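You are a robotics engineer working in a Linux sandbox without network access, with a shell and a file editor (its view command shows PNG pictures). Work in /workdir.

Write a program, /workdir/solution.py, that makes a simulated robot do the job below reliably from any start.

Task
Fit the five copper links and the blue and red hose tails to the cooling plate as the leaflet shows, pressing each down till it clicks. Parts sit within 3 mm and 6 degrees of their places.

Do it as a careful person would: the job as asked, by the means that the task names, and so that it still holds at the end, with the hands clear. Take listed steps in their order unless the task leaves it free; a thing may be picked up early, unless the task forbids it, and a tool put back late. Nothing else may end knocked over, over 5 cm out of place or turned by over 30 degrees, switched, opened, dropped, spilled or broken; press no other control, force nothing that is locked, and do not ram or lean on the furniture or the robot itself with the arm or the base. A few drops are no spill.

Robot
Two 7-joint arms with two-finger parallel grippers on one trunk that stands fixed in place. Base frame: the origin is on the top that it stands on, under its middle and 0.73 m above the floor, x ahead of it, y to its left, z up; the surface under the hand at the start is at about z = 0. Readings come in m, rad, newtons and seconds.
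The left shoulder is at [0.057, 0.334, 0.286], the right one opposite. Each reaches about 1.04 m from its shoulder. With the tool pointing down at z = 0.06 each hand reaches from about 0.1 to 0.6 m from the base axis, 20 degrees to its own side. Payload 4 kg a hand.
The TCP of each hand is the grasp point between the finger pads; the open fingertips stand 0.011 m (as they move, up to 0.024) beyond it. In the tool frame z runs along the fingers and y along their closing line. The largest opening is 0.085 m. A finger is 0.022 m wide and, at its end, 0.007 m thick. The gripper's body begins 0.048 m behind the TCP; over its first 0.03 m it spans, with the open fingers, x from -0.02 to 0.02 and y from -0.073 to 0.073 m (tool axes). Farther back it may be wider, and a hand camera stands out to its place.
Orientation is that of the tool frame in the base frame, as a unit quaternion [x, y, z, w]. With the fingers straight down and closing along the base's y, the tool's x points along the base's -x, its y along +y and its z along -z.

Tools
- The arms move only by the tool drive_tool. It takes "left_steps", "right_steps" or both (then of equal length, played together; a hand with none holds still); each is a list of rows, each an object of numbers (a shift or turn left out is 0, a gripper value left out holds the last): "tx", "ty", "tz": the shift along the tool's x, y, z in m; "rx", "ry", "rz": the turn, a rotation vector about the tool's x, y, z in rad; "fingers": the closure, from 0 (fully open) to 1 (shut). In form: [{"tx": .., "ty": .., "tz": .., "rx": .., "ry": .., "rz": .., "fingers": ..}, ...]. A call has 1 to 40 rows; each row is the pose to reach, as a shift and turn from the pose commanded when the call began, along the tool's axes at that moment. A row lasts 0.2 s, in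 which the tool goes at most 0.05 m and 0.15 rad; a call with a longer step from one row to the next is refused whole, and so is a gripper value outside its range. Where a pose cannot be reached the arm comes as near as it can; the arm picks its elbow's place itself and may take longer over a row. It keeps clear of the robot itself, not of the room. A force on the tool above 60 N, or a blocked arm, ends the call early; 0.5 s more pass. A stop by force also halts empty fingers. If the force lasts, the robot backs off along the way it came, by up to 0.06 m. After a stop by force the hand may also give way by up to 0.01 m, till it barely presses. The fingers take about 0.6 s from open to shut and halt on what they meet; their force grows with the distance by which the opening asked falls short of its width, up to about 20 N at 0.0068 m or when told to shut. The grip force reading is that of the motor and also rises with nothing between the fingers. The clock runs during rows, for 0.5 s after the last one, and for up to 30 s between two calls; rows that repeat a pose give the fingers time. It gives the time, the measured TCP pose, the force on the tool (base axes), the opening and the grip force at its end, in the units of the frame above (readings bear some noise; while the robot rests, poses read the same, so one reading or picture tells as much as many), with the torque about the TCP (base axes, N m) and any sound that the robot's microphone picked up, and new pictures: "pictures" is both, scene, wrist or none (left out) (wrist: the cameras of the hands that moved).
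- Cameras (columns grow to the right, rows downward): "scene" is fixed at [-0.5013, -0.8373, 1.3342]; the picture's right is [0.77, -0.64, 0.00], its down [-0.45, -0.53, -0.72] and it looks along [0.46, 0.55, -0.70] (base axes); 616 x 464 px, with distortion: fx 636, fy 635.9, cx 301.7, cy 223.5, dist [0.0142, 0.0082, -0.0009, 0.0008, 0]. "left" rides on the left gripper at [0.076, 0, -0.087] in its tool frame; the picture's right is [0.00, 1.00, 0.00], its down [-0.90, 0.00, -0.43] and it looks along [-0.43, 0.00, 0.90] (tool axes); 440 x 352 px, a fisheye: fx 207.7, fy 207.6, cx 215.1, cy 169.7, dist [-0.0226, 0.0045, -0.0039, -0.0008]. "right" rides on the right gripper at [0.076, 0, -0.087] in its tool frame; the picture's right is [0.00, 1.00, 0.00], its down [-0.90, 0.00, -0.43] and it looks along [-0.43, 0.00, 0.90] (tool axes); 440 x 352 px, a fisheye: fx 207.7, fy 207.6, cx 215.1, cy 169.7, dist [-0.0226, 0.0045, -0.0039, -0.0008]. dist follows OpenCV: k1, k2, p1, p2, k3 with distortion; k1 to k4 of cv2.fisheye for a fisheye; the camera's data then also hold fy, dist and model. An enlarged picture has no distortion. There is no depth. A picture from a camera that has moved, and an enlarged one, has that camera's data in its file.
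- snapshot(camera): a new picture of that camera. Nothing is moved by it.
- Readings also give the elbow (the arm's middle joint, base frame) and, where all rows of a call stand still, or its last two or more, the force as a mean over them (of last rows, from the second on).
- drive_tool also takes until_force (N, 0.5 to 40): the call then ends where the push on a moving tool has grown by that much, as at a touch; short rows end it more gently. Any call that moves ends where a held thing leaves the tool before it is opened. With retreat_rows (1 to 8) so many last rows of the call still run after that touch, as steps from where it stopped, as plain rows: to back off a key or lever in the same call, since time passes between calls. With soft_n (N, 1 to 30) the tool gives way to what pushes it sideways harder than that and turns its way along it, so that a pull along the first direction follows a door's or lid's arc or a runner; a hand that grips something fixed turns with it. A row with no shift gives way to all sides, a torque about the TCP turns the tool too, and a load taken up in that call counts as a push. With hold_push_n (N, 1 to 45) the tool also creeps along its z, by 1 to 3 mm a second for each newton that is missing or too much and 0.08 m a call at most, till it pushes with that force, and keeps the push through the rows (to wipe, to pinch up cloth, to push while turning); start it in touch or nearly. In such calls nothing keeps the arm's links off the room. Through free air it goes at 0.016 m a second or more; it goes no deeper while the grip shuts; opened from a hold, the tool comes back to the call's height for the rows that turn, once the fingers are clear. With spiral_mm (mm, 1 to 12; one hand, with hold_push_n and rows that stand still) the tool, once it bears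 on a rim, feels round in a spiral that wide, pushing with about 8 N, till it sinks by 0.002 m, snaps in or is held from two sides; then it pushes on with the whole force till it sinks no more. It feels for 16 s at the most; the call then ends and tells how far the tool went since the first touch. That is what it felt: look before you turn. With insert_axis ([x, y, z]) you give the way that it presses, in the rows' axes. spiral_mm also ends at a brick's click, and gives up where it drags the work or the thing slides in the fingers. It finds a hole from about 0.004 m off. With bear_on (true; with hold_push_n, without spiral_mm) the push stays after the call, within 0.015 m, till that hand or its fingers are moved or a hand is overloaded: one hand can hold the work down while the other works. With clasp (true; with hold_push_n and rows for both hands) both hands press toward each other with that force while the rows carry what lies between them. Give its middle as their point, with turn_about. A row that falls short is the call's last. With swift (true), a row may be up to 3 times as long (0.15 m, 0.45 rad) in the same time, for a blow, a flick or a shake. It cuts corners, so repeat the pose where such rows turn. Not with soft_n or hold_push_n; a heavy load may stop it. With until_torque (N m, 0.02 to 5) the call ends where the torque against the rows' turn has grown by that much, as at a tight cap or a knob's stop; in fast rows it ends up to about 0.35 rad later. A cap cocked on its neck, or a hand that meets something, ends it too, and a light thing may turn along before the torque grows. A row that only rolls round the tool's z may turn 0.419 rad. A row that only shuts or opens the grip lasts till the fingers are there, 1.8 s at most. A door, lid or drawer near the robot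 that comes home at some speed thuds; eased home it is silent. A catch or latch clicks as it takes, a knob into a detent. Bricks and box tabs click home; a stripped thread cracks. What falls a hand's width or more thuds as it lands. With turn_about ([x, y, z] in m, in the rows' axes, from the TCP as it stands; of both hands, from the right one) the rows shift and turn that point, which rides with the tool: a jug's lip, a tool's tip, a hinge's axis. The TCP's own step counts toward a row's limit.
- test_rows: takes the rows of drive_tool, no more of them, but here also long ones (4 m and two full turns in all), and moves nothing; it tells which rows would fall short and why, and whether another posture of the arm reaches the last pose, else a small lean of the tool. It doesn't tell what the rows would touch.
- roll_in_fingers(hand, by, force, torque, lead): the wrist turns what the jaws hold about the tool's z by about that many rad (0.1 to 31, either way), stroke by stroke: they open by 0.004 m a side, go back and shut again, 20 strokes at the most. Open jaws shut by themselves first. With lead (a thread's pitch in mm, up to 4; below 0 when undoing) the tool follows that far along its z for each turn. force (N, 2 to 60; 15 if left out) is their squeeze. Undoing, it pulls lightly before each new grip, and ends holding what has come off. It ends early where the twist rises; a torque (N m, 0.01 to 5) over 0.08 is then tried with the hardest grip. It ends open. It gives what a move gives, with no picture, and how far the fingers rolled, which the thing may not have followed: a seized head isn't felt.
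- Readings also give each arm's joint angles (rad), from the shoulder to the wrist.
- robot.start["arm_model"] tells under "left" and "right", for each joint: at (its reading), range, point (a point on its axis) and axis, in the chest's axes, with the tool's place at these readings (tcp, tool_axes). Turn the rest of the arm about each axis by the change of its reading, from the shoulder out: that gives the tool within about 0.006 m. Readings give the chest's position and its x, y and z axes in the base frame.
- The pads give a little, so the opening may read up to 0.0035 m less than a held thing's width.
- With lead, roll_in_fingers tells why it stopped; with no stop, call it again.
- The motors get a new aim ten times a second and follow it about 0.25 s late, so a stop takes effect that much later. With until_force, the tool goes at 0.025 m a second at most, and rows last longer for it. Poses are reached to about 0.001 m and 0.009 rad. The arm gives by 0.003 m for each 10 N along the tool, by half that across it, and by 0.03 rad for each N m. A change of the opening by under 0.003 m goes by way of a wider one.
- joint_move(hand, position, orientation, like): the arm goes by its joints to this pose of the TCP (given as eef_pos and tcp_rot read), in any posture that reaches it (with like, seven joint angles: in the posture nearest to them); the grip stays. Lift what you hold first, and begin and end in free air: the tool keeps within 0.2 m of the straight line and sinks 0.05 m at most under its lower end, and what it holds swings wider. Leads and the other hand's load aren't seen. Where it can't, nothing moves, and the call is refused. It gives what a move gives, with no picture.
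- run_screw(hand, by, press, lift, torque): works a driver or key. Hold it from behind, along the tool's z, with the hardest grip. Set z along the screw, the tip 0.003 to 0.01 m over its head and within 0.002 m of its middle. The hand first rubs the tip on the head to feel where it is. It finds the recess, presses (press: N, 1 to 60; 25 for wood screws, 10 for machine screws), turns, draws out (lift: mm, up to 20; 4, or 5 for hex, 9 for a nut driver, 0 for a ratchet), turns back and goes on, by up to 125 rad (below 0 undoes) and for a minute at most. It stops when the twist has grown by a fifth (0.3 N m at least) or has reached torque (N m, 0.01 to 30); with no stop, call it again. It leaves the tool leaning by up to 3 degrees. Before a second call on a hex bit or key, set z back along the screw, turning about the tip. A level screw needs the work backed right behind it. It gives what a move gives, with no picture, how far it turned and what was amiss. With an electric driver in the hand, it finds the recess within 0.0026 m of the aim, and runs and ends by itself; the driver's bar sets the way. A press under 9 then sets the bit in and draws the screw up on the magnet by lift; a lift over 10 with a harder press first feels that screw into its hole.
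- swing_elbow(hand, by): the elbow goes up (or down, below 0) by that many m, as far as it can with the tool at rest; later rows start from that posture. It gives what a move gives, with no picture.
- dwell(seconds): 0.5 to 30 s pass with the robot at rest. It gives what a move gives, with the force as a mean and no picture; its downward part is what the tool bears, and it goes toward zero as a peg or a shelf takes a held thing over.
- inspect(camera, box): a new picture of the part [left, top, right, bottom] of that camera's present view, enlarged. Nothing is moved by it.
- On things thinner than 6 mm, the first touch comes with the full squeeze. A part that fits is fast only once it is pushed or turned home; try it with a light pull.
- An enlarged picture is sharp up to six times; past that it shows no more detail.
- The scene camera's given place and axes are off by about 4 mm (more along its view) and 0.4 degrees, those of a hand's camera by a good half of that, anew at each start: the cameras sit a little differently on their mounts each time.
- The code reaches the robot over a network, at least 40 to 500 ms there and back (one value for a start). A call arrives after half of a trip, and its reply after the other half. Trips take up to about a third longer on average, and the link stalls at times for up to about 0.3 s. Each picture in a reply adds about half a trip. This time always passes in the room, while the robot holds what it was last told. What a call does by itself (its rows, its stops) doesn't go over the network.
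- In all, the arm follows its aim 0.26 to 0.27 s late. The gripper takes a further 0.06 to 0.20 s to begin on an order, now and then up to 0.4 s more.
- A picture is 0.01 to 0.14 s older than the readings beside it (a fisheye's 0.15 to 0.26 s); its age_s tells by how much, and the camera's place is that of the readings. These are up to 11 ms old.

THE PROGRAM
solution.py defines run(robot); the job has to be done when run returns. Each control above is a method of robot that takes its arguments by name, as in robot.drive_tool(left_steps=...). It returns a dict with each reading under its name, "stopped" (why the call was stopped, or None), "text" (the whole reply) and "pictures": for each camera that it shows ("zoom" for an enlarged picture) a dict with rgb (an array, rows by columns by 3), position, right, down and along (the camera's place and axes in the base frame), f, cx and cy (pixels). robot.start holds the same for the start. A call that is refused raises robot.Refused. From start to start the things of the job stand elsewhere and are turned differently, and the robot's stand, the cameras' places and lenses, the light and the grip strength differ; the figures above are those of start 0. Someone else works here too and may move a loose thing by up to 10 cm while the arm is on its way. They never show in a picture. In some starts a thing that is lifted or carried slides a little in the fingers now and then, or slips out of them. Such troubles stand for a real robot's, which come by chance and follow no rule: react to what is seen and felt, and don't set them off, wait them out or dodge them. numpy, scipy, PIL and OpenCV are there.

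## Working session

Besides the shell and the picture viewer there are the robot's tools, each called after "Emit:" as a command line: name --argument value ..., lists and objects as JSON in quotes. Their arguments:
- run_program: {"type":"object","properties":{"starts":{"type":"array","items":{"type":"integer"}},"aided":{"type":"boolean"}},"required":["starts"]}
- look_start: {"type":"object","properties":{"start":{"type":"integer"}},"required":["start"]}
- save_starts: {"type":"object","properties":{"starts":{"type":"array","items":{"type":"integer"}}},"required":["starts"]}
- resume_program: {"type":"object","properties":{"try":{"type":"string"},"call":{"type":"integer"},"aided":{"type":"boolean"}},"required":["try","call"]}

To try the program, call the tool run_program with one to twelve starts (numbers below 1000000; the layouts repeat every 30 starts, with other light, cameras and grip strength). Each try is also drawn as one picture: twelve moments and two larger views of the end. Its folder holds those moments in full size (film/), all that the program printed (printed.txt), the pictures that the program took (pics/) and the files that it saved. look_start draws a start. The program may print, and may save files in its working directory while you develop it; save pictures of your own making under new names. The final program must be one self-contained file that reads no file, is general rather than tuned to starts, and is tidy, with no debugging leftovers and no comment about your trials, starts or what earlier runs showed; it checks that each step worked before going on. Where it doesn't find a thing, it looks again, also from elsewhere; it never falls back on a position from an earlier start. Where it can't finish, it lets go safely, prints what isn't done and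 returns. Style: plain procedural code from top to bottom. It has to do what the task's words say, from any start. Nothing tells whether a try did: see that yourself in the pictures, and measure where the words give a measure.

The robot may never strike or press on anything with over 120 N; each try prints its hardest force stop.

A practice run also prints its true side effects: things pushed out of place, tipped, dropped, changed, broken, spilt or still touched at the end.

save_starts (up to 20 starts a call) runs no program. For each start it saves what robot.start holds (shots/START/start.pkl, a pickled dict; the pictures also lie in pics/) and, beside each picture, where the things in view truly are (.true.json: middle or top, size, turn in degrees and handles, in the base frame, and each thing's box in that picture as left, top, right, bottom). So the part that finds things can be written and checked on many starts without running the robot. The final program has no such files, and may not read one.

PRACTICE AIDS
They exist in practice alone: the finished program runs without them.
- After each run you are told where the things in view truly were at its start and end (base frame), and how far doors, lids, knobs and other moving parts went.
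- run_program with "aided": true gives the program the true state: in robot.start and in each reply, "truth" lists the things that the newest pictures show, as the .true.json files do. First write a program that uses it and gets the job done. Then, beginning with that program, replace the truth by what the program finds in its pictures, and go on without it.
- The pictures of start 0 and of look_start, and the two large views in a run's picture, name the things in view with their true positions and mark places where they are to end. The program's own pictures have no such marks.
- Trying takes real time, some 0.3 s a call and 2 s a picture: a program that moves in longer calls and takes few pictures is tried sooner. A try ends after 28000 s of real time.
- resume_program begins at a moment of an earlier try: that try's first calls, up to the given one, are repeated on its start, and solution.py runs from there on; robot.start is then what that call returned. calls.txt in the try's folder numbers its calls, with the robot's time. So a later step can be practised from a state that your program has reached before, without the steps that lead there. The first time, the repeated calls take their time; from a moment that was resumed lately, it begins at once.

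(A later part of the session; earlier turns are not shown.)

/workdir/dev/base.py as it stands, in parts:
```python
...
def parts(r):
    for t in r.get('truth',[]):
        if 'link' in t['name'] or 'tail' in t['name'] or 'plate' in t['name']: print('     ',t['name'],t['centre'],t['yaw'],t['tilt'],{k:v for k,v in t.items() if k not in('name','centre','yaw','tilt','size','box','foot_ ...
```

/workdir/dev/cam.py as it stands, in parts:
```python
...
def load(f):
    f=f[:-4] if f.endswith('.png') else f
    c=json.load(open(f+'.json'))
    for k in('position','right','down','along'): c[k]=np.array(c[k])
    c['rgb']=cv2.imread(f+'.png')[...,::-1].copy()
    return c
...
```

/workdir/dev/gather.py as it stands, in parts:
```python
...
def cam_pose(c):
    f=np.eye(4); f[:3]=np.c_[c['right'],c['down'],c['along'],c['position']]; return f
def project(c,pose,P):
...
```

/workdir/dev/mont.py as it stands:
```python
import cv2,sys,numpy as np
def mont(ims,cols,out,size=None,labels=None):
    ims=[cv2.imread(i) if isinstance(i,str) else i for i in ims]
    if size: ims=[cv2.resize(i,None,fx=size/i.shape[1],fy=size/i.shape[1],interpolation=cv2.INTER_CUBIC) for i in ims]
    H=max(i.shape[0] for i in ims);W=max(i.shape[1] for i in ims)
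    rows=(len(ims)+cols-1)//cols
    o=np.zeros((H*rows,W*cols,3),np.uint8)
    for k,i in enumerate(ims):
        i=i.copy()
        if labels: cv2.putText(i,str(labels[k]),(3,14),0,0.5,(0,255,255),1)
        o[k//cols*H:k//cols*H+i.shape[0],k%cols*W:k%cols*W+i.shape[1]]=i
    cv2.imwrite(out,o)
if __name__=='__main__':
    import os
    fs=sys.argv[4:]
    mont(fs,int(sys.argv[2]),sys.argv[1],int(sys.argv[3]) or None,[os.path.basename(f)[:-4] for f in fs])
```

View /workdir/pics/a.png

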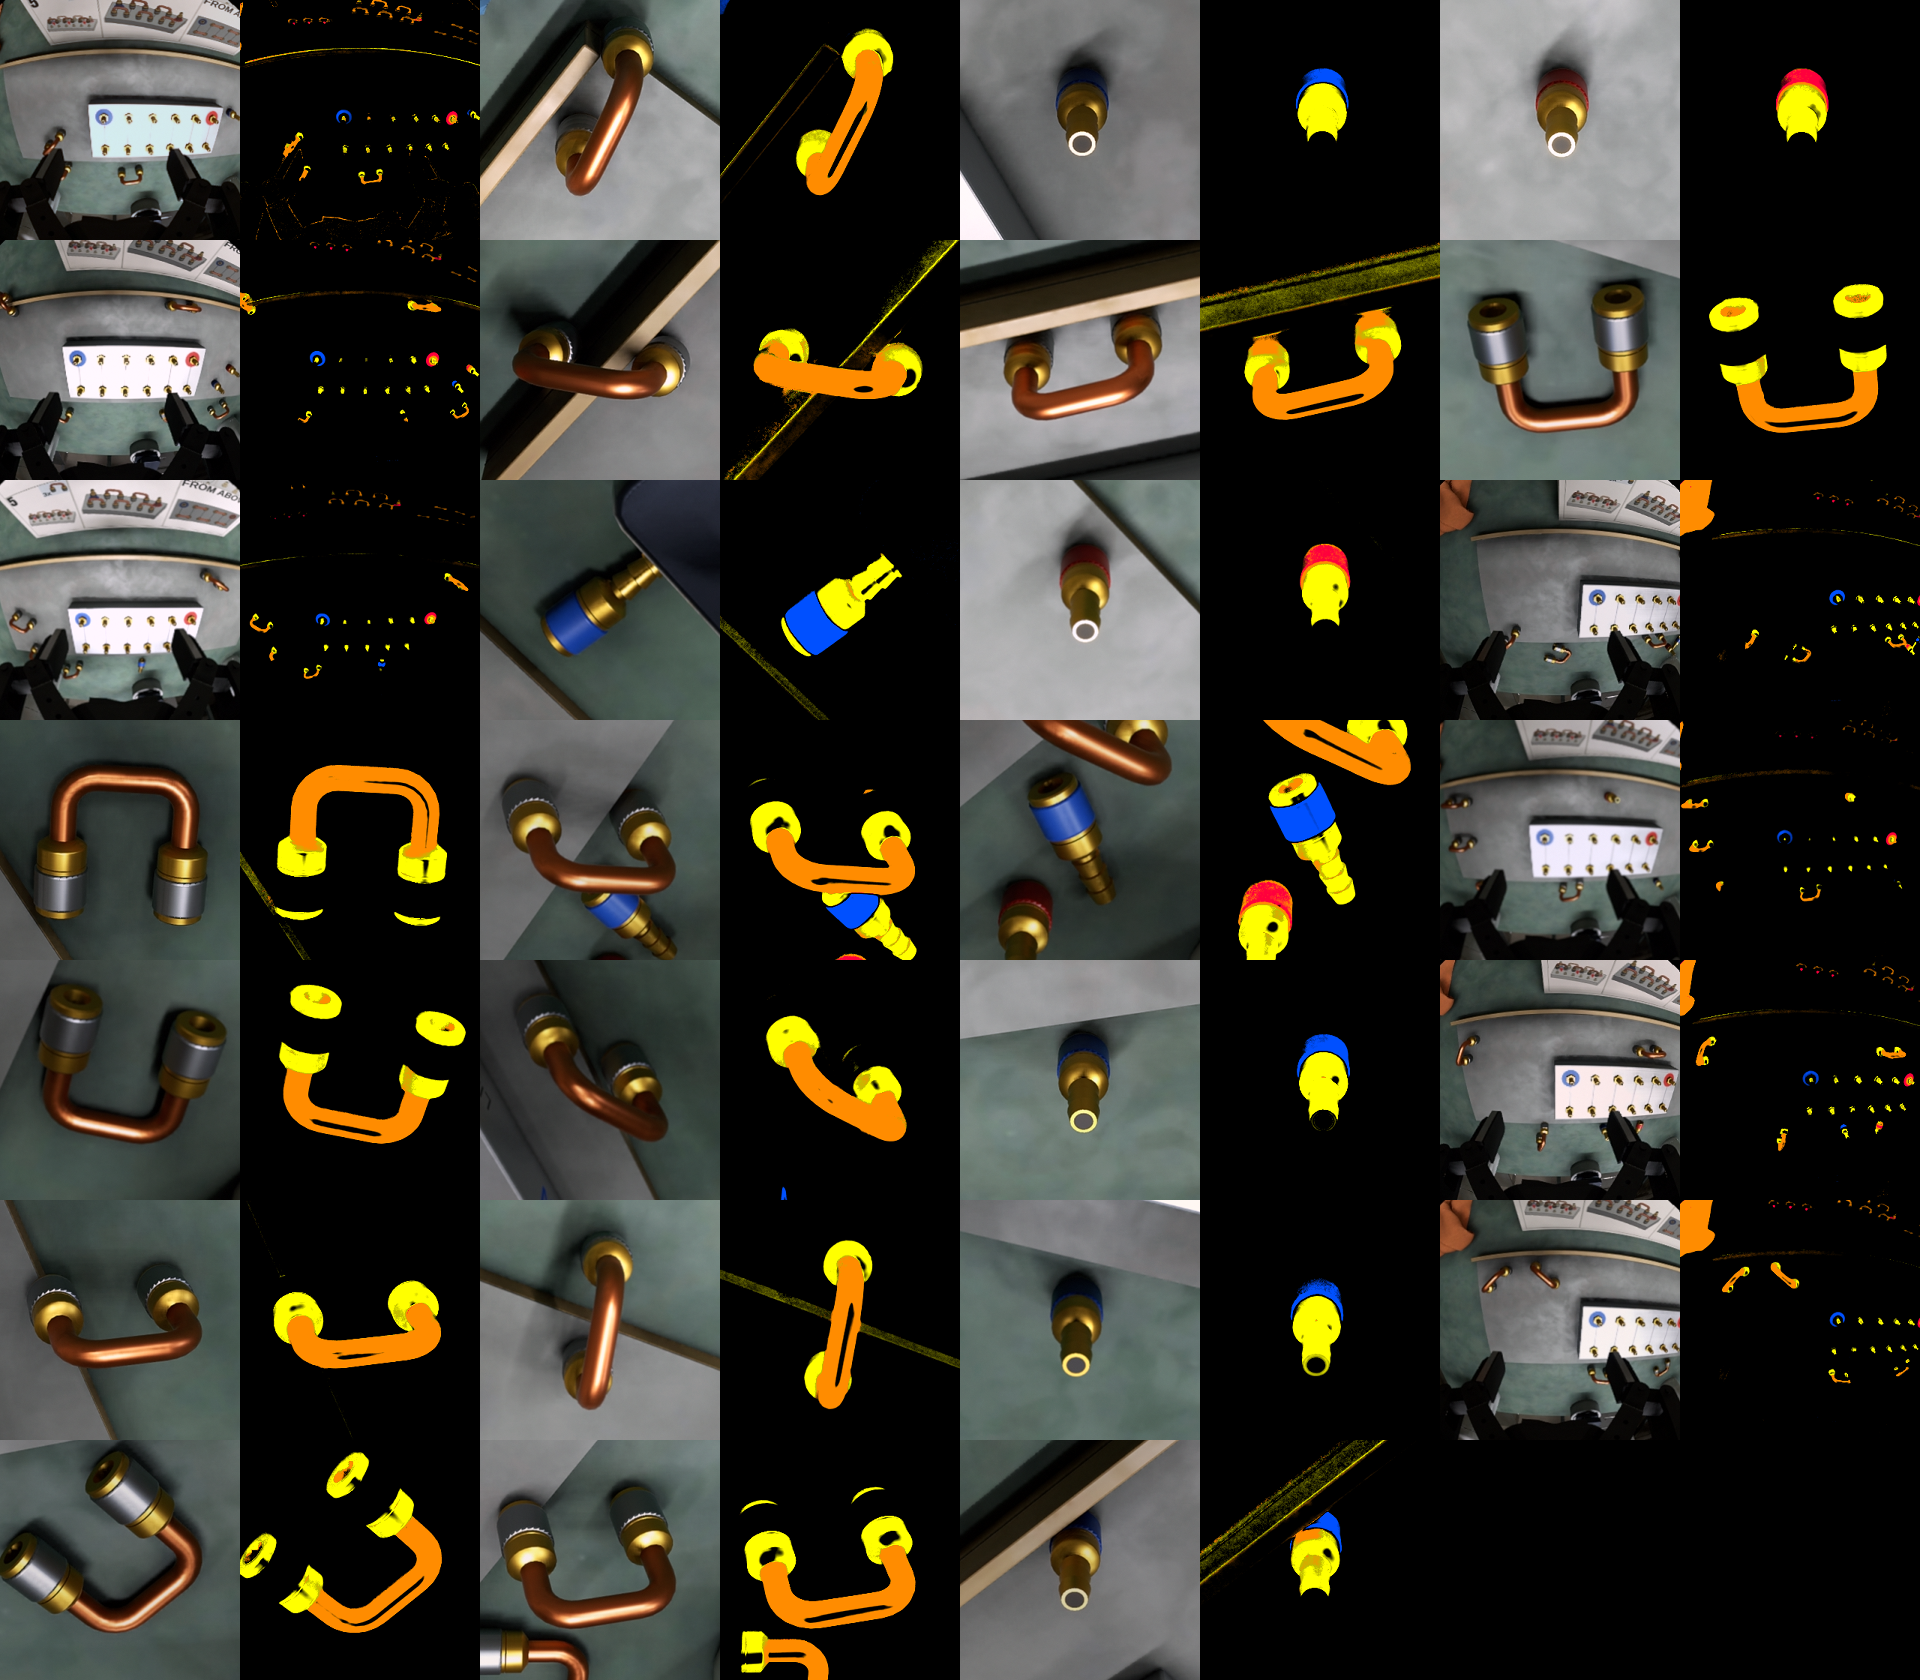

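```bash
cd /workdir; mkdir -p src; cat > src/a_head.py <<'E'
"""Fit five copper links and two hose tails to the cooling plate, in the leaflet's order.

The hand cameras find the plate and the parts. Poses come from fitting a drawn model of a
part to the colours in the pictures. A pose is a 4 x 4 matrix; lengths are in metres.
A part's frame has its origin under the sockets, z up the sockets and x along a link's bar.
"""
from itertools import product
from types import SimpleNamespace

import cv2
import numpy as np
from numpy.linalg import inv, norm
from scipy import ndimage
from scipy.optimize import least_squares
from scipy.spatial.transform import Rotation

# The plate's frame lies on its face, with x away from the robot and y toward the blue mark.
PITCH = 0.046
ROW = 0.035
STUB_TOP = 0.024
SEAT = 0.0065
FACE_HEIGHT = 0.048
MARK_RADIUS = 0.017
MARKS = {"blue": (ROW, 2.5 * PITCH, 0), "red": (ROW, -2.5 * PITCH, 0)}
STUBS = np.array([(x, (k - 2.5) * PITCH, 0) for x in (-ROW, ROW) for k in range(6)])
LEAFLET_STEPS = [
    ("far left link", "link", ROW, PITCH),
    ("far right link", "link", ROW, -PITCH),
    ("blue hose tail", "blue", ROW, 2.5 * PITCH),
    ("red hose tail", "red", ROW, -2.5 * PITCH),
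    ("near left link", "link", -ROW, 2 * PITCH),
    ("near middle link", "link", -ROW, 0),
    ("near right link", "link", -ROW, -2 * PITCH),
]

HANDS = ("left", "right")
SIDE = {"left": 1, "right": -1}
OTHER = {"left": "right", "right": "left"}
COLOUR = {"copper": 0, "brass": 1, "red": 2, "blue": 3}


# ---------------------------------------------------------------- geometry

def frame(at=(0, 0, 0), turn=(0, 0, 0)):
    pose = np.eye(4)
    pose[:3, :3] = Rotation.from_rotvec(turn).as_matrix()
    pose[:3, 3] = at
    return pose


def apply(pose, points):
    return np.asarray(points) @ pose[:3, :3].T + pose[:3, 3]


def rotvec(pose):
    return Rotation.from_matrix(pose[:3, :3]).as_rotvec()


def downward(at, yaw, lean=(0, 0, 0)):
    """Tool pose with the fingers down, turned by yaw and then leant by a rotation vector."""
    return frame(at, lean) @ frame(turn=(0, 0, yaw)) @ frame(turn=(0, np.pi, 0))


def ramp(value, zero, one):
    return np.clip((value - zero) / (one - zero), 0, 1)


E
cat > src/c_see.py <<'E'
# ---------------------------------------------------------------- pictures

def given_pose(picture):
    pose = np.eye(4)
    pose[:3] = np.c_[picture["right"], picture["down"], picture["along"], picture["position"]]
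    return pose


def project(lens, pose, points):
    """Pixels of base frame points for a camera at the pose."""
    seen = (np.asarray(points) - pose[:3, 3]) @ pose[:3, :3]
    if lens.get("model") == "fisheye":
        radius = np.hypot(seen[..., 0], seen[..., 1]) + 1e-9
        angle = np.minimum(np.arctan2(radius, seen[..., 2]), 1.5)
        scale = angle * np.polyval([*lens["dist"][::-1], 1], angle ** 2) / radius
    else:
        scale = 1 / np.maximum(seen[..., 2], 1e-3)
    focal = (lens["f"], lens.get("fy", lens["f"]))
    return seen[..., :2] * scale[..., None] * focal + (lens["cx"], lens["cy"])


def camera_pose(job, view):
    return given_pose(view) @ job.correction[view["hand"]]


def sample(image, pixels):
    """Image values at a two-dimensional array of pixels; zero outside."""
    return cv2.remap(image, pixels.astype(np.float32), None, cv2.INTER_LINEAR)


def white_balance(views):
    """Gains that make the bright surfaces of the work area grey."""
    pixels = np.vstack([view["rgb"][20:200, 110:330].reshape(-1, 3) for view in views]) + 1.0
    pixels = pixels[pixels.max(1) < 245]
    pixels = pixels[pixels.sum(1) > np.percentile(pixels.sum(1), 60)]
    return (1 / np.median(pixels / pixels.mean(1, keepdims=True), 0)).astype(np.float32)


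def colours(job, view, pale=0.0):
    """How much each pixel looks like copper, brass, red and blue; pale admits blurred ones."""
    rgb = view["rgb"] * job.gain[view["hand"]]
    hue, _, bright = cv2.split(cv2.cvtColor(rgb, cv2.COLOR_RGB2HSV))
    hue = (hue + 60) % 360 - 60
    vivid = (bright - rgb.min(2)) / (bright + 12) + pale
    return np.dstack([
        ramp(hue, 3, 9) * ramp(hue, 35, 29) * ramp(vivid, 0.28, 0.48),
        ramp(hue, 29, 37) * ramp(hue, 75, 62) * ramp(vivid, 0.36, 0.56),
        ramp(hue, -35, -20) * ramp(hue, 9, 3) * ramp(vivid, 0.28, 0.48),
        ramp(hue, 203, 213) * ramp(hue, 260, 245) * ramp(vivid, 0.28, 0.48),
    ])


def colour_cloud(job, views, points):
    """Mean colours of a two-dimensional array of points over the wide views that show them."""
    total = np.zeros(points.shape[:2] + (4,), np.float32)
    count = np.zeros(points.shape[:2], np.float32)
    for view in views:
        pose = camera_pose(job, view)
        pixels = project(view, pose, points)
        weight = sample(view["clear"], pixels) * (0.3 / norm(points - pose[:3, 3], axis=2)) ** 4
        total += sample(view["colours"], pixels) * weight[..., None]
        count += weight
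    return total / (count[..., None] + 0.05)


def prepare_wide(job, view):
    """Add the colours of small things, and the mask of what the fingers do not hide."""
    view["colours"] = cv2.morphologyEx(colours(job, view, 0.12), cv2.MORPH_TOPHAT,
                                       np.ones((31, 31), np.uint8))
    rows, columns = np.indices(view["rgb"].shape[:2])
    across, down = (columns - view["cx"]) / view["f"], (rows - view["cy"]) / view["f"]
    free = (down < 0.12) | ((abs(across) < 0.26) & (down < 0.5))
    view["clear"] = (free & (np.hypot(across, down) < 1.0)).astype(np.float32)


# ---------------------------------------------------------------- the plate

def find_plate(job, views):
    """Rough pose of the plate from its blue and red marks, or None."""
    step = 0.002
    x, y = np.meshgrid(np.arange(0.1, 0.6, step), np.arange(-0.45, 0.45, step), indexing="ij")
    points = np.dstack([x, y, np.full_like(x, FACE_HEIGHT)])
    cloud = colour_cloud(job, views, points)
    radius = norm(np.indices((27, 27)) - 13, axis=0) * step
    ring = (radius > 0.009) & (radius < MARK_RADIUS)
    around = (radius > 0.02) & (radius < 0.026)
    peaks = []
    for name in MARKS:
        match = cv2.filter2D(cloud[..., COLOUR[name]], -1, ring / ring.sum() - around / around.sum())
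        best = (match == ndimage.maximum_filter(match, 15)) & (match > 0.2)
        peaks.append(list(zip(match[best], points[best])))
    pairs = [(a + b, blue, red) for (a, blue), (b, red) in product(*peaks)
             if abs(norm(blue - red) - 5 * PITCH) < 0.015]
    if not pairs:
        return None
    _, blue, red = max(pairs, key=lambda pair: pair[0])
    yaw = np.arctan2(red[0] - blue[0], blue[1] - red[1])
    return frame((blue + red) / 2, (0, 0, yaw)) @ frame((-ROW, 0, 0))


def mark_pixel(job, view, name):
    """Pixel of the middle of a round mark, from a circle fitted to its rim, or None."""
    rgb = view["rgb"] * job.gain[view["hand"]]
    tint = rgb[..., 0 if name == "red" else 2] - rgb[..., 1]
    pose = camera_pose(job, view)
    angles = np.linspace(0, 2 * np.pi, 90, endpoint=False)
    rays = np.c_[np.cos(angles), np.sin(angles), 0 * angles]
    middle = apply(job.plate, MARKS[name])
    for width in (0.008, 0.006, 0.004, 0.003):
        radii = MARK_RADIUS + np.linspace(-width, width, 61)
        strip = sample(tint, project(view, pose, middle + rays[:, None] * radii[:, None]))
        inside, outside = np.percentile(strip[:, :20], 60), np.median(strip[:, -10:])
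        if inside - outside < 15:
            return None
        share = ramp((strip - outside) / (inside - outside), 0.25, 0.75)
        share = np.maximum.accumulate(share[:, ::-1], axis=1)
        rim = radii[0] + 2 * width * share.mean(1)
        circle = least_squares(lambda c: rays[:, :2] @ c[:2] + c[2] - rim, (0, 0, MARK_RADIUS),
                               loss="cauchy", f_scale=width / 20, x_scale=1e-3)
        middle = middle + (*circle.x[:2], 0)
    if np.mean(abs(circle.fun) < 0.0004) < 0.55:
        return None
    return project(view, pose, middle)


def calibrate(job, views):
    """Refine the plate's pose and both cameras' mounts together; true if the views agree."""
    seen = [(view, name, mark_pixel(job, view, name)) for view in views for name in MARKS]
    seen = [entry for entry in seen if entry[2] is not None]

    def unpack(x):
        mounts = {"left": frame(x[4:7], x[7:10]), "right": frame(x[10:13], x[13:16])}
        return job.plate @ frame(x[:3], (0, 0, x[3])), mounts

    def misfit(x):
        plate, mounts = unpack(x)
        off = [project(view, given_pose(view) @ mounts[view["hand"]], apply(plate, MARKS[name])) - pixel
               for view, name, pixel in seen]
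        return np.r_[np.ravel(off) / 0.2, x[4:] / np.tile(np.repeat([0.003, 0.005], 3), 2)]

    if any(sum(entry[0]["hand"] == hand for entry in seen) < 6 for hand in HANDS):
        return False
    best = least_squares(misfit, np.zeros(16), loss="soft_l1", x_scale=1e-3)
    job.plate, job.correction = unpack(best.x)
    job.calibration = (len(seen), np.sqrt(np.mean(best.fun[:-12] ** 2)) * 0.2)
    return np.median(abs(best.fun[:-12])) < 3


E
cat > dev/lib.py <<'E'
import glob,pickle,sys,time
for f in sorted(glob.glob('/workdir/src/*.py')): exec(compile(open(f).read(),f,'exec'))
sys.path.insert(0,'/workdir/dev')
from mont import mont
np.set_printoptions(precision=4,suppress=True,linewidth=160)
def dataset(f,cal=True):
    D=pickle.load(open(f,'rb'))
    for d in D['data']: d['pic']['hand']=d['hand']
    job=SimpleNamespace(correction={h:np.eye(4) for h in HANDS})
    sv=[d['pic'] for d in D['data'] if d['tag']=='survey']
    job.gain={h:white_balance([v for v in sv if v['hand']==h]) for h in HANDS}
    for v in sv: prepare_wide(job,v)
    job.plate=find_plate(job,sv); job.rough=job.plate
    job.ok=calibrate(job,[d['pic'] for d in D['data'] if d['tag']=='plate'])
    return D,job,sv
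E
cat > dev/t1.py <<'E'
exec(open('dev/lib.py').read())
for f in sorted(glob.glob('runs/01[01]*/data.pkl')):
    t=time.time(); D,job,sv=dataset(f)
    pl=np.array([t for t in D['truth'] if t['name']=='cooling plate'][0]['centre']); pl[2]=0
    print(f[5:17],job.gain['left'].round(2),job.gain['right'].round(2),'rough',((job.rough[:3,3]-pl)*1000).round(1),job.ok,np.round(job.calibration,2),'fine',((job.plate[:3,3]-pl)*1000).round(2),np.degrees(rotvec(job.plate)[2]).round(2),round(time.time()-t,1))
    print('     ',[((job.correction[h][:3,3]*1000).round(1),np.degrees(rotvec(job.correction[h])).round(2)) for h in HANDS])
E
python3 dev/t1.py
```

```text
010_start13/ [0.84 1.03 1.19] [1.03 0.98 1.  ] rough [ 2.  2. 48.] True [16.    0.16] fine [-1.15  0.45 48.48] 0.04 1.5
      [(array([-0.,  2.,  1.]), array([-0.01,  0.05,  0.15])), (array([-0.4,  2.6,  1.8]), array([ 0.01,  0.24, -0.2 ]))]
011_start14/ [1.03 0.98 1.  ] [1.04 0.98 0.98] rough [-3.   2.3 48. ] True [16.    0.24] fine [-0.57  0.53 49.14] 0.0 1.7
      [(array([ 2.5, -1.5,  1. ]), array([-0.07,  0.09, -0.03])), (array([ 0.5, -1. , -6.7]), array([ 0.19, -0.13, -0.  ]))]
011_start16/ [1.02 0.97 1.02] [0.99 0.97 1.04] rough [ 0. -2. 48.] True [16.    0.31] fine [-1.26  0.4  48.9 ] 0.23 0.9
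      [(array([-4.1,  2.4,  1.2]), array([ 0.23,  0.17, -0.01])), (array([-0.4,  1.6, -4.2]), array([ 0.07, -0.12, -0.49]))]
011_start28/ [1.04 0.98 0.98] [0.97 0.99 1.04] rough [-2.  1. 48.] True [16.    0.19] fine [-1.36 -0.11 48.85] -0.05 0.9
      [(array([0.3, 0.1, 0.3]), array([ 0.11, -0.01, -0.03])), (array([ 2.2, -0.8, -1.9]), array([ 0.  , -0.08, -0.07]))]
011_start31/ [1.01 0.97 1.02] [0.97 0.97 1.06] rough [-1.   0.7 48. ] True [16.    0.27] fine [-0.99 -0.32 48.58] -0.18 1.0
      [(array([ 0.6, -0.3, -2.3]), array([-0.21,  0.01,  0.2 ])), (array([0.4, 0.9, 2.6]), array([ 0.39, -0.46,  0.11]))]
011_start6/d [1.02 0.98 1.  ] [1.08 0.97 0.95] rough [-2.  2. 48.] True [16.    0.13] fine [-0.68  0.19 49.08] 0.18 0.8
      [(array([0.6, 0.1, 0.3]), array([ 0.2 ,  0.17, -0.1 ])), (array([ 1.9, -1.5,  0.9]), array([ 0.18,  0.1 , -0.02]))]
011_start9/d [1.01 0.99 0.99] [1.02 1.   0.98] rough [-1.   2.7 48. ] True [16.    0.24] fine [-1.06  0.28 48.66] 0.05 1.1
      [(array([-0.6,  0.4,  0.2]), array([0.39, 0.31, 0.  ])), (array([ 1.9, -0.9,  2.5]), array([-0.16,  0.24, -0.24]))]
```

```bash
cd /workdir && ls -la . src dev runs && cat src/a_head.py src/c_see.py
```

```text
.:
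total 44
drwxr-xr-x  8 agent agent 4096 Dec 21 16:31 .
drwxr-xr-x 22 root  root  4096 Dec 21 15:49 ..
drwxr-xr-x  2 agent agent 4096 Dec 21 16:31 dev
drwxr-xr-x  2 agent agent 4096 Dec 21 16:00 pics
drwxr-xr-x 16 agent agent 4096 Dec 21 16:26 runs
drwxr-xr-x 42 agent agent 4096 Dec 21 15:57 shots
-rw-r--r--  1 agent agent 5143 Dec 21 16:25 solution.py
drwxr-xr-x  2 agent agent 4096 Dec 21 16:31 src
drwxr-xr-x  3 agent agent 4096 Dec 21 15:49 start0

dev:
total 52
drwxr-xr-x 2 agent agent 4096 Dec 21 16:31 .
drwxr-xr-x 8 agent agent 4096 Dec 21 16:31 ..
-rw-r--r-- 1 agent agent 2703 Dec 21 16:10 base.py
-rw-r--r-- 1 agent agent 1474 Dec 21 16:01 cam.py
-rw-r--r-- 1 agent agent 2031 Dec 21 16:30 col.py
-rw-r--r-- 1 agent agent 5143 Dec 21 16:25 gather.py
-rw-r--r-- 1 agent agent  662 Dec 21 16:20 leaf.py
-rw-r--r-- 1 agent agent  732 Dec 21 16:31 lib.py
-rw-r--r-- 1 agent agent  537 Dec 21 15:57 list.py
-rw-r--r-- 1 agent agent  786 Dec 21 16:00 mont.py
-rw-r--r-- 1 agent agent 3189 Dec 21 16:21 motion0.py
-rw-r--r-- 1 agent agent  603 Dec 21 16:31 t1.py

runs:
total 64
drwxr-xr-x 16 agent agent 4096 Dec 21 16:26 .
drwxr-xr-x  8 agent agent 4096 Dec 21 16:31 ..
drwxr-xr-x  3 agent agent 4096 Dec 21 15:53 002_start1
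drwxr-xr-x  4 agent agent 4096 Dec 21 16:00 004_start0
drwxr-xr-x  4 agent agent 4096 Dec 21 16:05 005_start0
drwxr-xr-x  4 agent agent 4096 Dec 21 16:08 006_start0
drwxr-xr-x  4 agent agent 4096 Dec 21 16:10 007_start0
drwxr-xr-x  4 agent agent 4096 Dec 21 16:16 008_start0
drwxr-xr-x  4 agent agent 4096 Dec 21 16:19 009_start0
drwxr-xr-x  4 agent agent 4096 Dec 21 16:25 010_start13
drwxr-xr-x  4 agent agent 4096 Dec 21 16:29 011_start14
drwxr-xr-x  4 agent agent 4096 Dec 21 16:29 011_start16
drwxr-xr-x  4 agent agent 4096 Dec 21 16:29 011_start28
drwxr-xr-x  4 agent agent 4096 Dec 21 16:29 011_start31
drwxr-xr-x  4 agent agent 4096 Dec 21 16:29 011_start6
drwxr-xr-x  4 agent agent 4096 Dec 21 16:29 011_start9

src:
total 20
drwxr-xr-x 2 agent agent 4096 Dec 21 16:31 .
drwxr-xr-x 8 agent agent 4096 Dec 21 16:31 ..
-rw-r--r-- 1 agent agent 2166 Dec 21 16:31 a_head.py
-rw-r--r-- 1 agent agent 6871 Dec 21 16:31 c_see.py
"""Fit five copper links and two hose tails to the cooling plate, in the leaflet's order.

The hand cameras find the plate and the parts. Poses come from fitting a drawn model of a
part to the colours in the pictures. A pose is a 4 x 4 matrix; lengths are in metres.
A part's frame has its origin under the sockets, z up the sockets and x along a link's bar.
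"""
from itertools import product
from types import SimpleNamespace

import cv2
import numpy as np
from numpy.linalg import inv, norm
from scipy import ndimage
from scipy.optimize import least_squares
from scipy.spatial.transform import Rotation

# The plate's frame lies on its face, with x away from the robot and y toward the blue mark.
PITCH = 0.046
ROW = 0.035
STUB_TOP = 0.024
SEAT = 0.0065
FACE_HEIGHT = 0.048
MARK_RADIUS = 0.017
MARKS = {"blue": (ROW, 2.5 * PITCH, 0), "red": (ROW, -2.5 * PITCH, 0)}
STUBS = np.array([(x, (k - 2.5) * PITCH, 0) for x in (-ROW, ROW) for k in range(6)])
LEAFLET_STEPS = [
    ("far left link", "link", ROW, PITCH),
    ("far right link", "link", ROW, -PITCH),
    ("blue hose tail", "blue", ROW, 2.5 * PITCH),
    ("red hose tail", "red", ROW, -2.5 * PITCH),
    ("near left link", "link", -ROW, 2 * PITCH),
    ("near middle link", "link", -ROW, 0),
    ("near right link", "link", -ROW, -2 * PITCH),
]

HANDS = ("left", "right")
SIDE = {"left": 1, "right": -1}
OTHER = {"left": "right", "right": "left"}
COLOUR = {"copper": 0, "brass": 1, "red": 2, "blue": 3}


# ---------------------------------------------------------------- geometry

def frame(at=(0, 0, 0), turn=(0, 0, 0)):
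    pose = np.eye(4)
    pose[:3, :3] = Rotation.from_rotvec(turn).as_matrix()
    pose[:3, 3] = at
    return pose


def apply(pose, points):
    return np.asarray(points) @ pose[:3, :3].T + pose[:3, 3]


def rotvec(pose):
    return Rotation.from_matrix(pose[:3, :3]).as_rotvec()


def downward(at, yaw, lean=(0, 0, 0)):
    """Tool pose with the fingers down, turned by yaw and then leant by a rotation vector."""
    return frame(at, lean) @ frame(turn=(0, 0, yaw)) @ frame(turn=(0, np.pi, 0))


def ramp(value, zero, one):
    return np.clip((value - zero) / (one - zero), 0, 1)


# ---------------------------------------------------------------- pictures

def given_pose(picture):
    pose = np.eye(4)
    pose[:3] = np.c_[picture["right"], picture["down"], picture["along"], picture["position"]]
    return pose


def project(lens, pose, points):
    """Pixels of base frame points for a camera at the pose."""
    seen = (np.asarray(points) - pose[:3, 3]) @ pose[:3, :3]
    if lens.get("model") == "fisheye":
        radius = np.hypot(seen[..., 0], seen[..., 1]) + 1e-9
        angle = np.minimum(np.arctan2(radius, seen[..., 2]), 1.5)
        scale = angle * np.polyval([*lens["dist"][::-1], 1], angle ** 2) / radius
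    else:
        scale = 1 / np.maximum(seen[..., 2], 1e-3)
    focal = (lens["f"], lens.get("fy", lens["f"]))
    return seen[..., :2] * scale[..., None] * focal + (lens["cx"], lens["cy"])


def camera_pose(job, view):
    return given_pose(view) @ job.correction[view["hand"]]


def sample(image, pixels):
    """Image values at a two-dimensional array of pixels; zero outside."""
    return cv2.remap(image, pixels.astype(np.float32), None, cv2.INTER_LINEAR)


def white_balance(views):
    """Gains that make the bright surfaces of the work area grey."""
    pixels = np.vstack([view["rgb"][20:200, 110:330].reshape(-1, 3) for view in views]) + 1.0
    pixels = pixels[pixels.max(1) < 245]
    pixels = pixels[pixels.sum(1) > np.percentile(pixels.sum(1), 60)]
    return (1 / np.median(pixels / pixels.mean(1, keepdims=True), 0)).astype(np.float32)


def colours(job, view, pale=0.0):
    """How much each pixel looks like copper, brass, red and blue; pale admits blurred ones."""
    rgb = view["rgb"] * job.gain[view["hand"]]
    hue, _, bright = cv2.split(cv2.cvtColor(rgb, cv2.COLOR_RGB2HSV))
    hue = (hue + 60) % 360 - 60
    vivid = (bright - rgb.min(2)) / (bright + 12) + pale
    return np.dstack([
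        ramp(hue, 3, 9) * ramp(hue, 35, 29) * ramp(vivid, 0.28, 0.48),
        ramp(hue, 29, 37) * ramp(hue, 75, 62) * ramp(vivid, 0.36, 0.56),
        ramp(hue, -35, -20) * ramp(hue, 9, 3) * ramp(vivid, 0.28, 0.48),
        ramp(hue, 203, 213) * ramp(hue, 260, 245) * ramp(vivid, 0.28, 0.48),
    ])


def colour_cloud(job, views, points):
    """Mean colours of a two-dimensional array of points over the wide views that show them."""
    total = np.zeros(points.shape[:2] + (4,), np.float32)
    count = np.zeros(points.shape[:2], np.float32)
    for view in views:
        pose = camera_pose(job, view)
        pixels = project(view, pose, points)
        weight = sample(view["clear"], pixels) * (0.3 / norm(points - pose[:3, 3], axis=2)) ** 4
        total += sample(view["colours"], pixels) * weight[..., None]
        count += weight
    return total / (count[..., None] + 0.05)


def prepare_wide(job, view):
    """Add the colours of small things, and the mask of what the fingers do not hide."""
    view["colours"] = cv2.morphologyEx(colours(job, view, 0.12), cv2.MORPH_TOPHAT,
                                       np.ones((31, 31), np.uint8))
    rows, columns = np.indices(view["rgb"].shape[:2])
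    across, down = (columns - view["cx"]) / view["f"], (rows - view["cy"]) / view["f"]
    free = (down < 0.12) | ((abs(across) < 0.26) & (down < 0.5))
    view["clear"] = (free & (np.hypot(across, down) < 1.0)).astype(np.float32)


# ---------------------------------------------------------------- the plate

def find_plate(job, views):
    """Rough pose of the plate from its blue and red marks, or None."""
    step = 0.002
    x, y = np.meshgrid(np.arange(0.1, 0.6, step), np.arange(-0.45, 0.45, step), indexing="ij")
    points = np.dstack([x, y, np.full_like(x, FACE_HEIGHT)])
    cloud = colour_cloud(job, views, points)
    radius = norm(np.indices((27, 27)) - 13, axis=0) * step
    ring = (radius > 0.009) & (radius < MARK_RADIUS)
    around = (radius > 0.02) & (radius < 0.026)
    peaks = []
    for name in MARKS:
        match = cv2.filter2D(cloud[..., COLOUR[name]], -1, ring / ring.sum() - around / around.sum())
        best = (match == ndimage.maximum_filter(match, 15)) & (match > 0.2)
        peaks.append(list(zip(match[best], points[best])))
    pairs = [(a + b, blue, red) for (a, blue), (b, red) in product(*peaks)
             if abs(norm(blue - red) - 5 * PITCH) < 0.015]
    if not pairs:
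        return None
    _, blue, red = max(pairs, key=lambda pair: pair[0])
    yaw = np.arctan2(red[0] - blue[0], blue[1] - red[1])
    return frame((blue + red) / 2, (0, 0, yaw)) @ frame((-ROW, 0, 0))


def mark_pixel(job, view, name):
    """Pixel of the middle of a round mark, from a circle fitted to its rim, or None."""
    rgb = view["rgb"] * job.gain[view["hand"]]
    tint = rgb[..., 0 if name == "red" else 2] - rgb[..., 1]
    pose = camera_pose(job, view)
    angles = np.linspace(0, 2 * np.pi, 90, endpoint=False)
    rays = np.c_[np.cos(angles), np.sin(angles), 0 * angles]
    middle = apply(job.plate, MARKS[name])
    for width in (0.008, 0.006, 0.004, 0.003):
        radii = MARK_RADIUS + np.linspace(-width, width, 61)
        strip = sample(tint, project(view, pose, middle + rays[:, None] * radii[:, None]))
        inside, outside = np.percentile(strip[:, :20], 60), np.median(strip[:, -10:])
        if inside - outside < 15:
            return None
        share = ramp((strip - outside) / (inside - outside), 0.25, 0.75)
        share = np.maximum.accumulate(share[:, ::-1], axis=1)
        rim = radii[0] + 2 * width * share.mean(1)
        circle = least_squares(lambda c: rays[:, :2] @ c[:2] + c[2] - rim, (0, 0, MARK_RADIUS),
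                               loss="cauchy", f_scale=width / 20, x_scale=1e-3)
        middle = middle + (*circle.x[:2], 0)
    if np.mean(abs(circle.fun) < 0.0004) < 0.55:
        return None
    return project(view, pose, middle)


def calibrate(job, views):
    """Refine the plate's pose and both cameras' mounts together; true if the views agree."""
    seen = [(view, name, mark_pixel(job, view, name)) for view in views for name in MARKS]
    seen = [entry for entry in seen if entry[2] is not None]

    def unpack(x):
        mounts = {"left": frame(x[4:7], x[7:10]), "right": frame(x[10:13], x[13:16])}
        return job.plate @ frame(x[:3], (0, 0, x[3])), mounts

    def misfit(x):
        plate, mounts = unpack(x)
        off = [project(view, given_pose(view) @ mounts[view["hand"]], apply(plate, MARKS[name])) - pixel
               for view, name, pixel in seen]
        return np.r_[np.ravel(off) / 0.2, x[4:] / np.tile(np.repeat([0.003, 0.005], 3), 2)]

    if any(sum(entry[0]["hand"] == hand for entry in seen) < 6 for hand in HANDS):
        return False
    best = least_squares(misfit, np.zeros(16), loss="soft_l1", x_scale=1e-3)
    job.plate, job.correction = unpack(best.x)
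    job.calibration = (len(seen), np.sqrt(np.mean(best.fun[:-12] ** 2)) * 0.2)
    return np.median(abs(best.fun[:-12])) < 3
```

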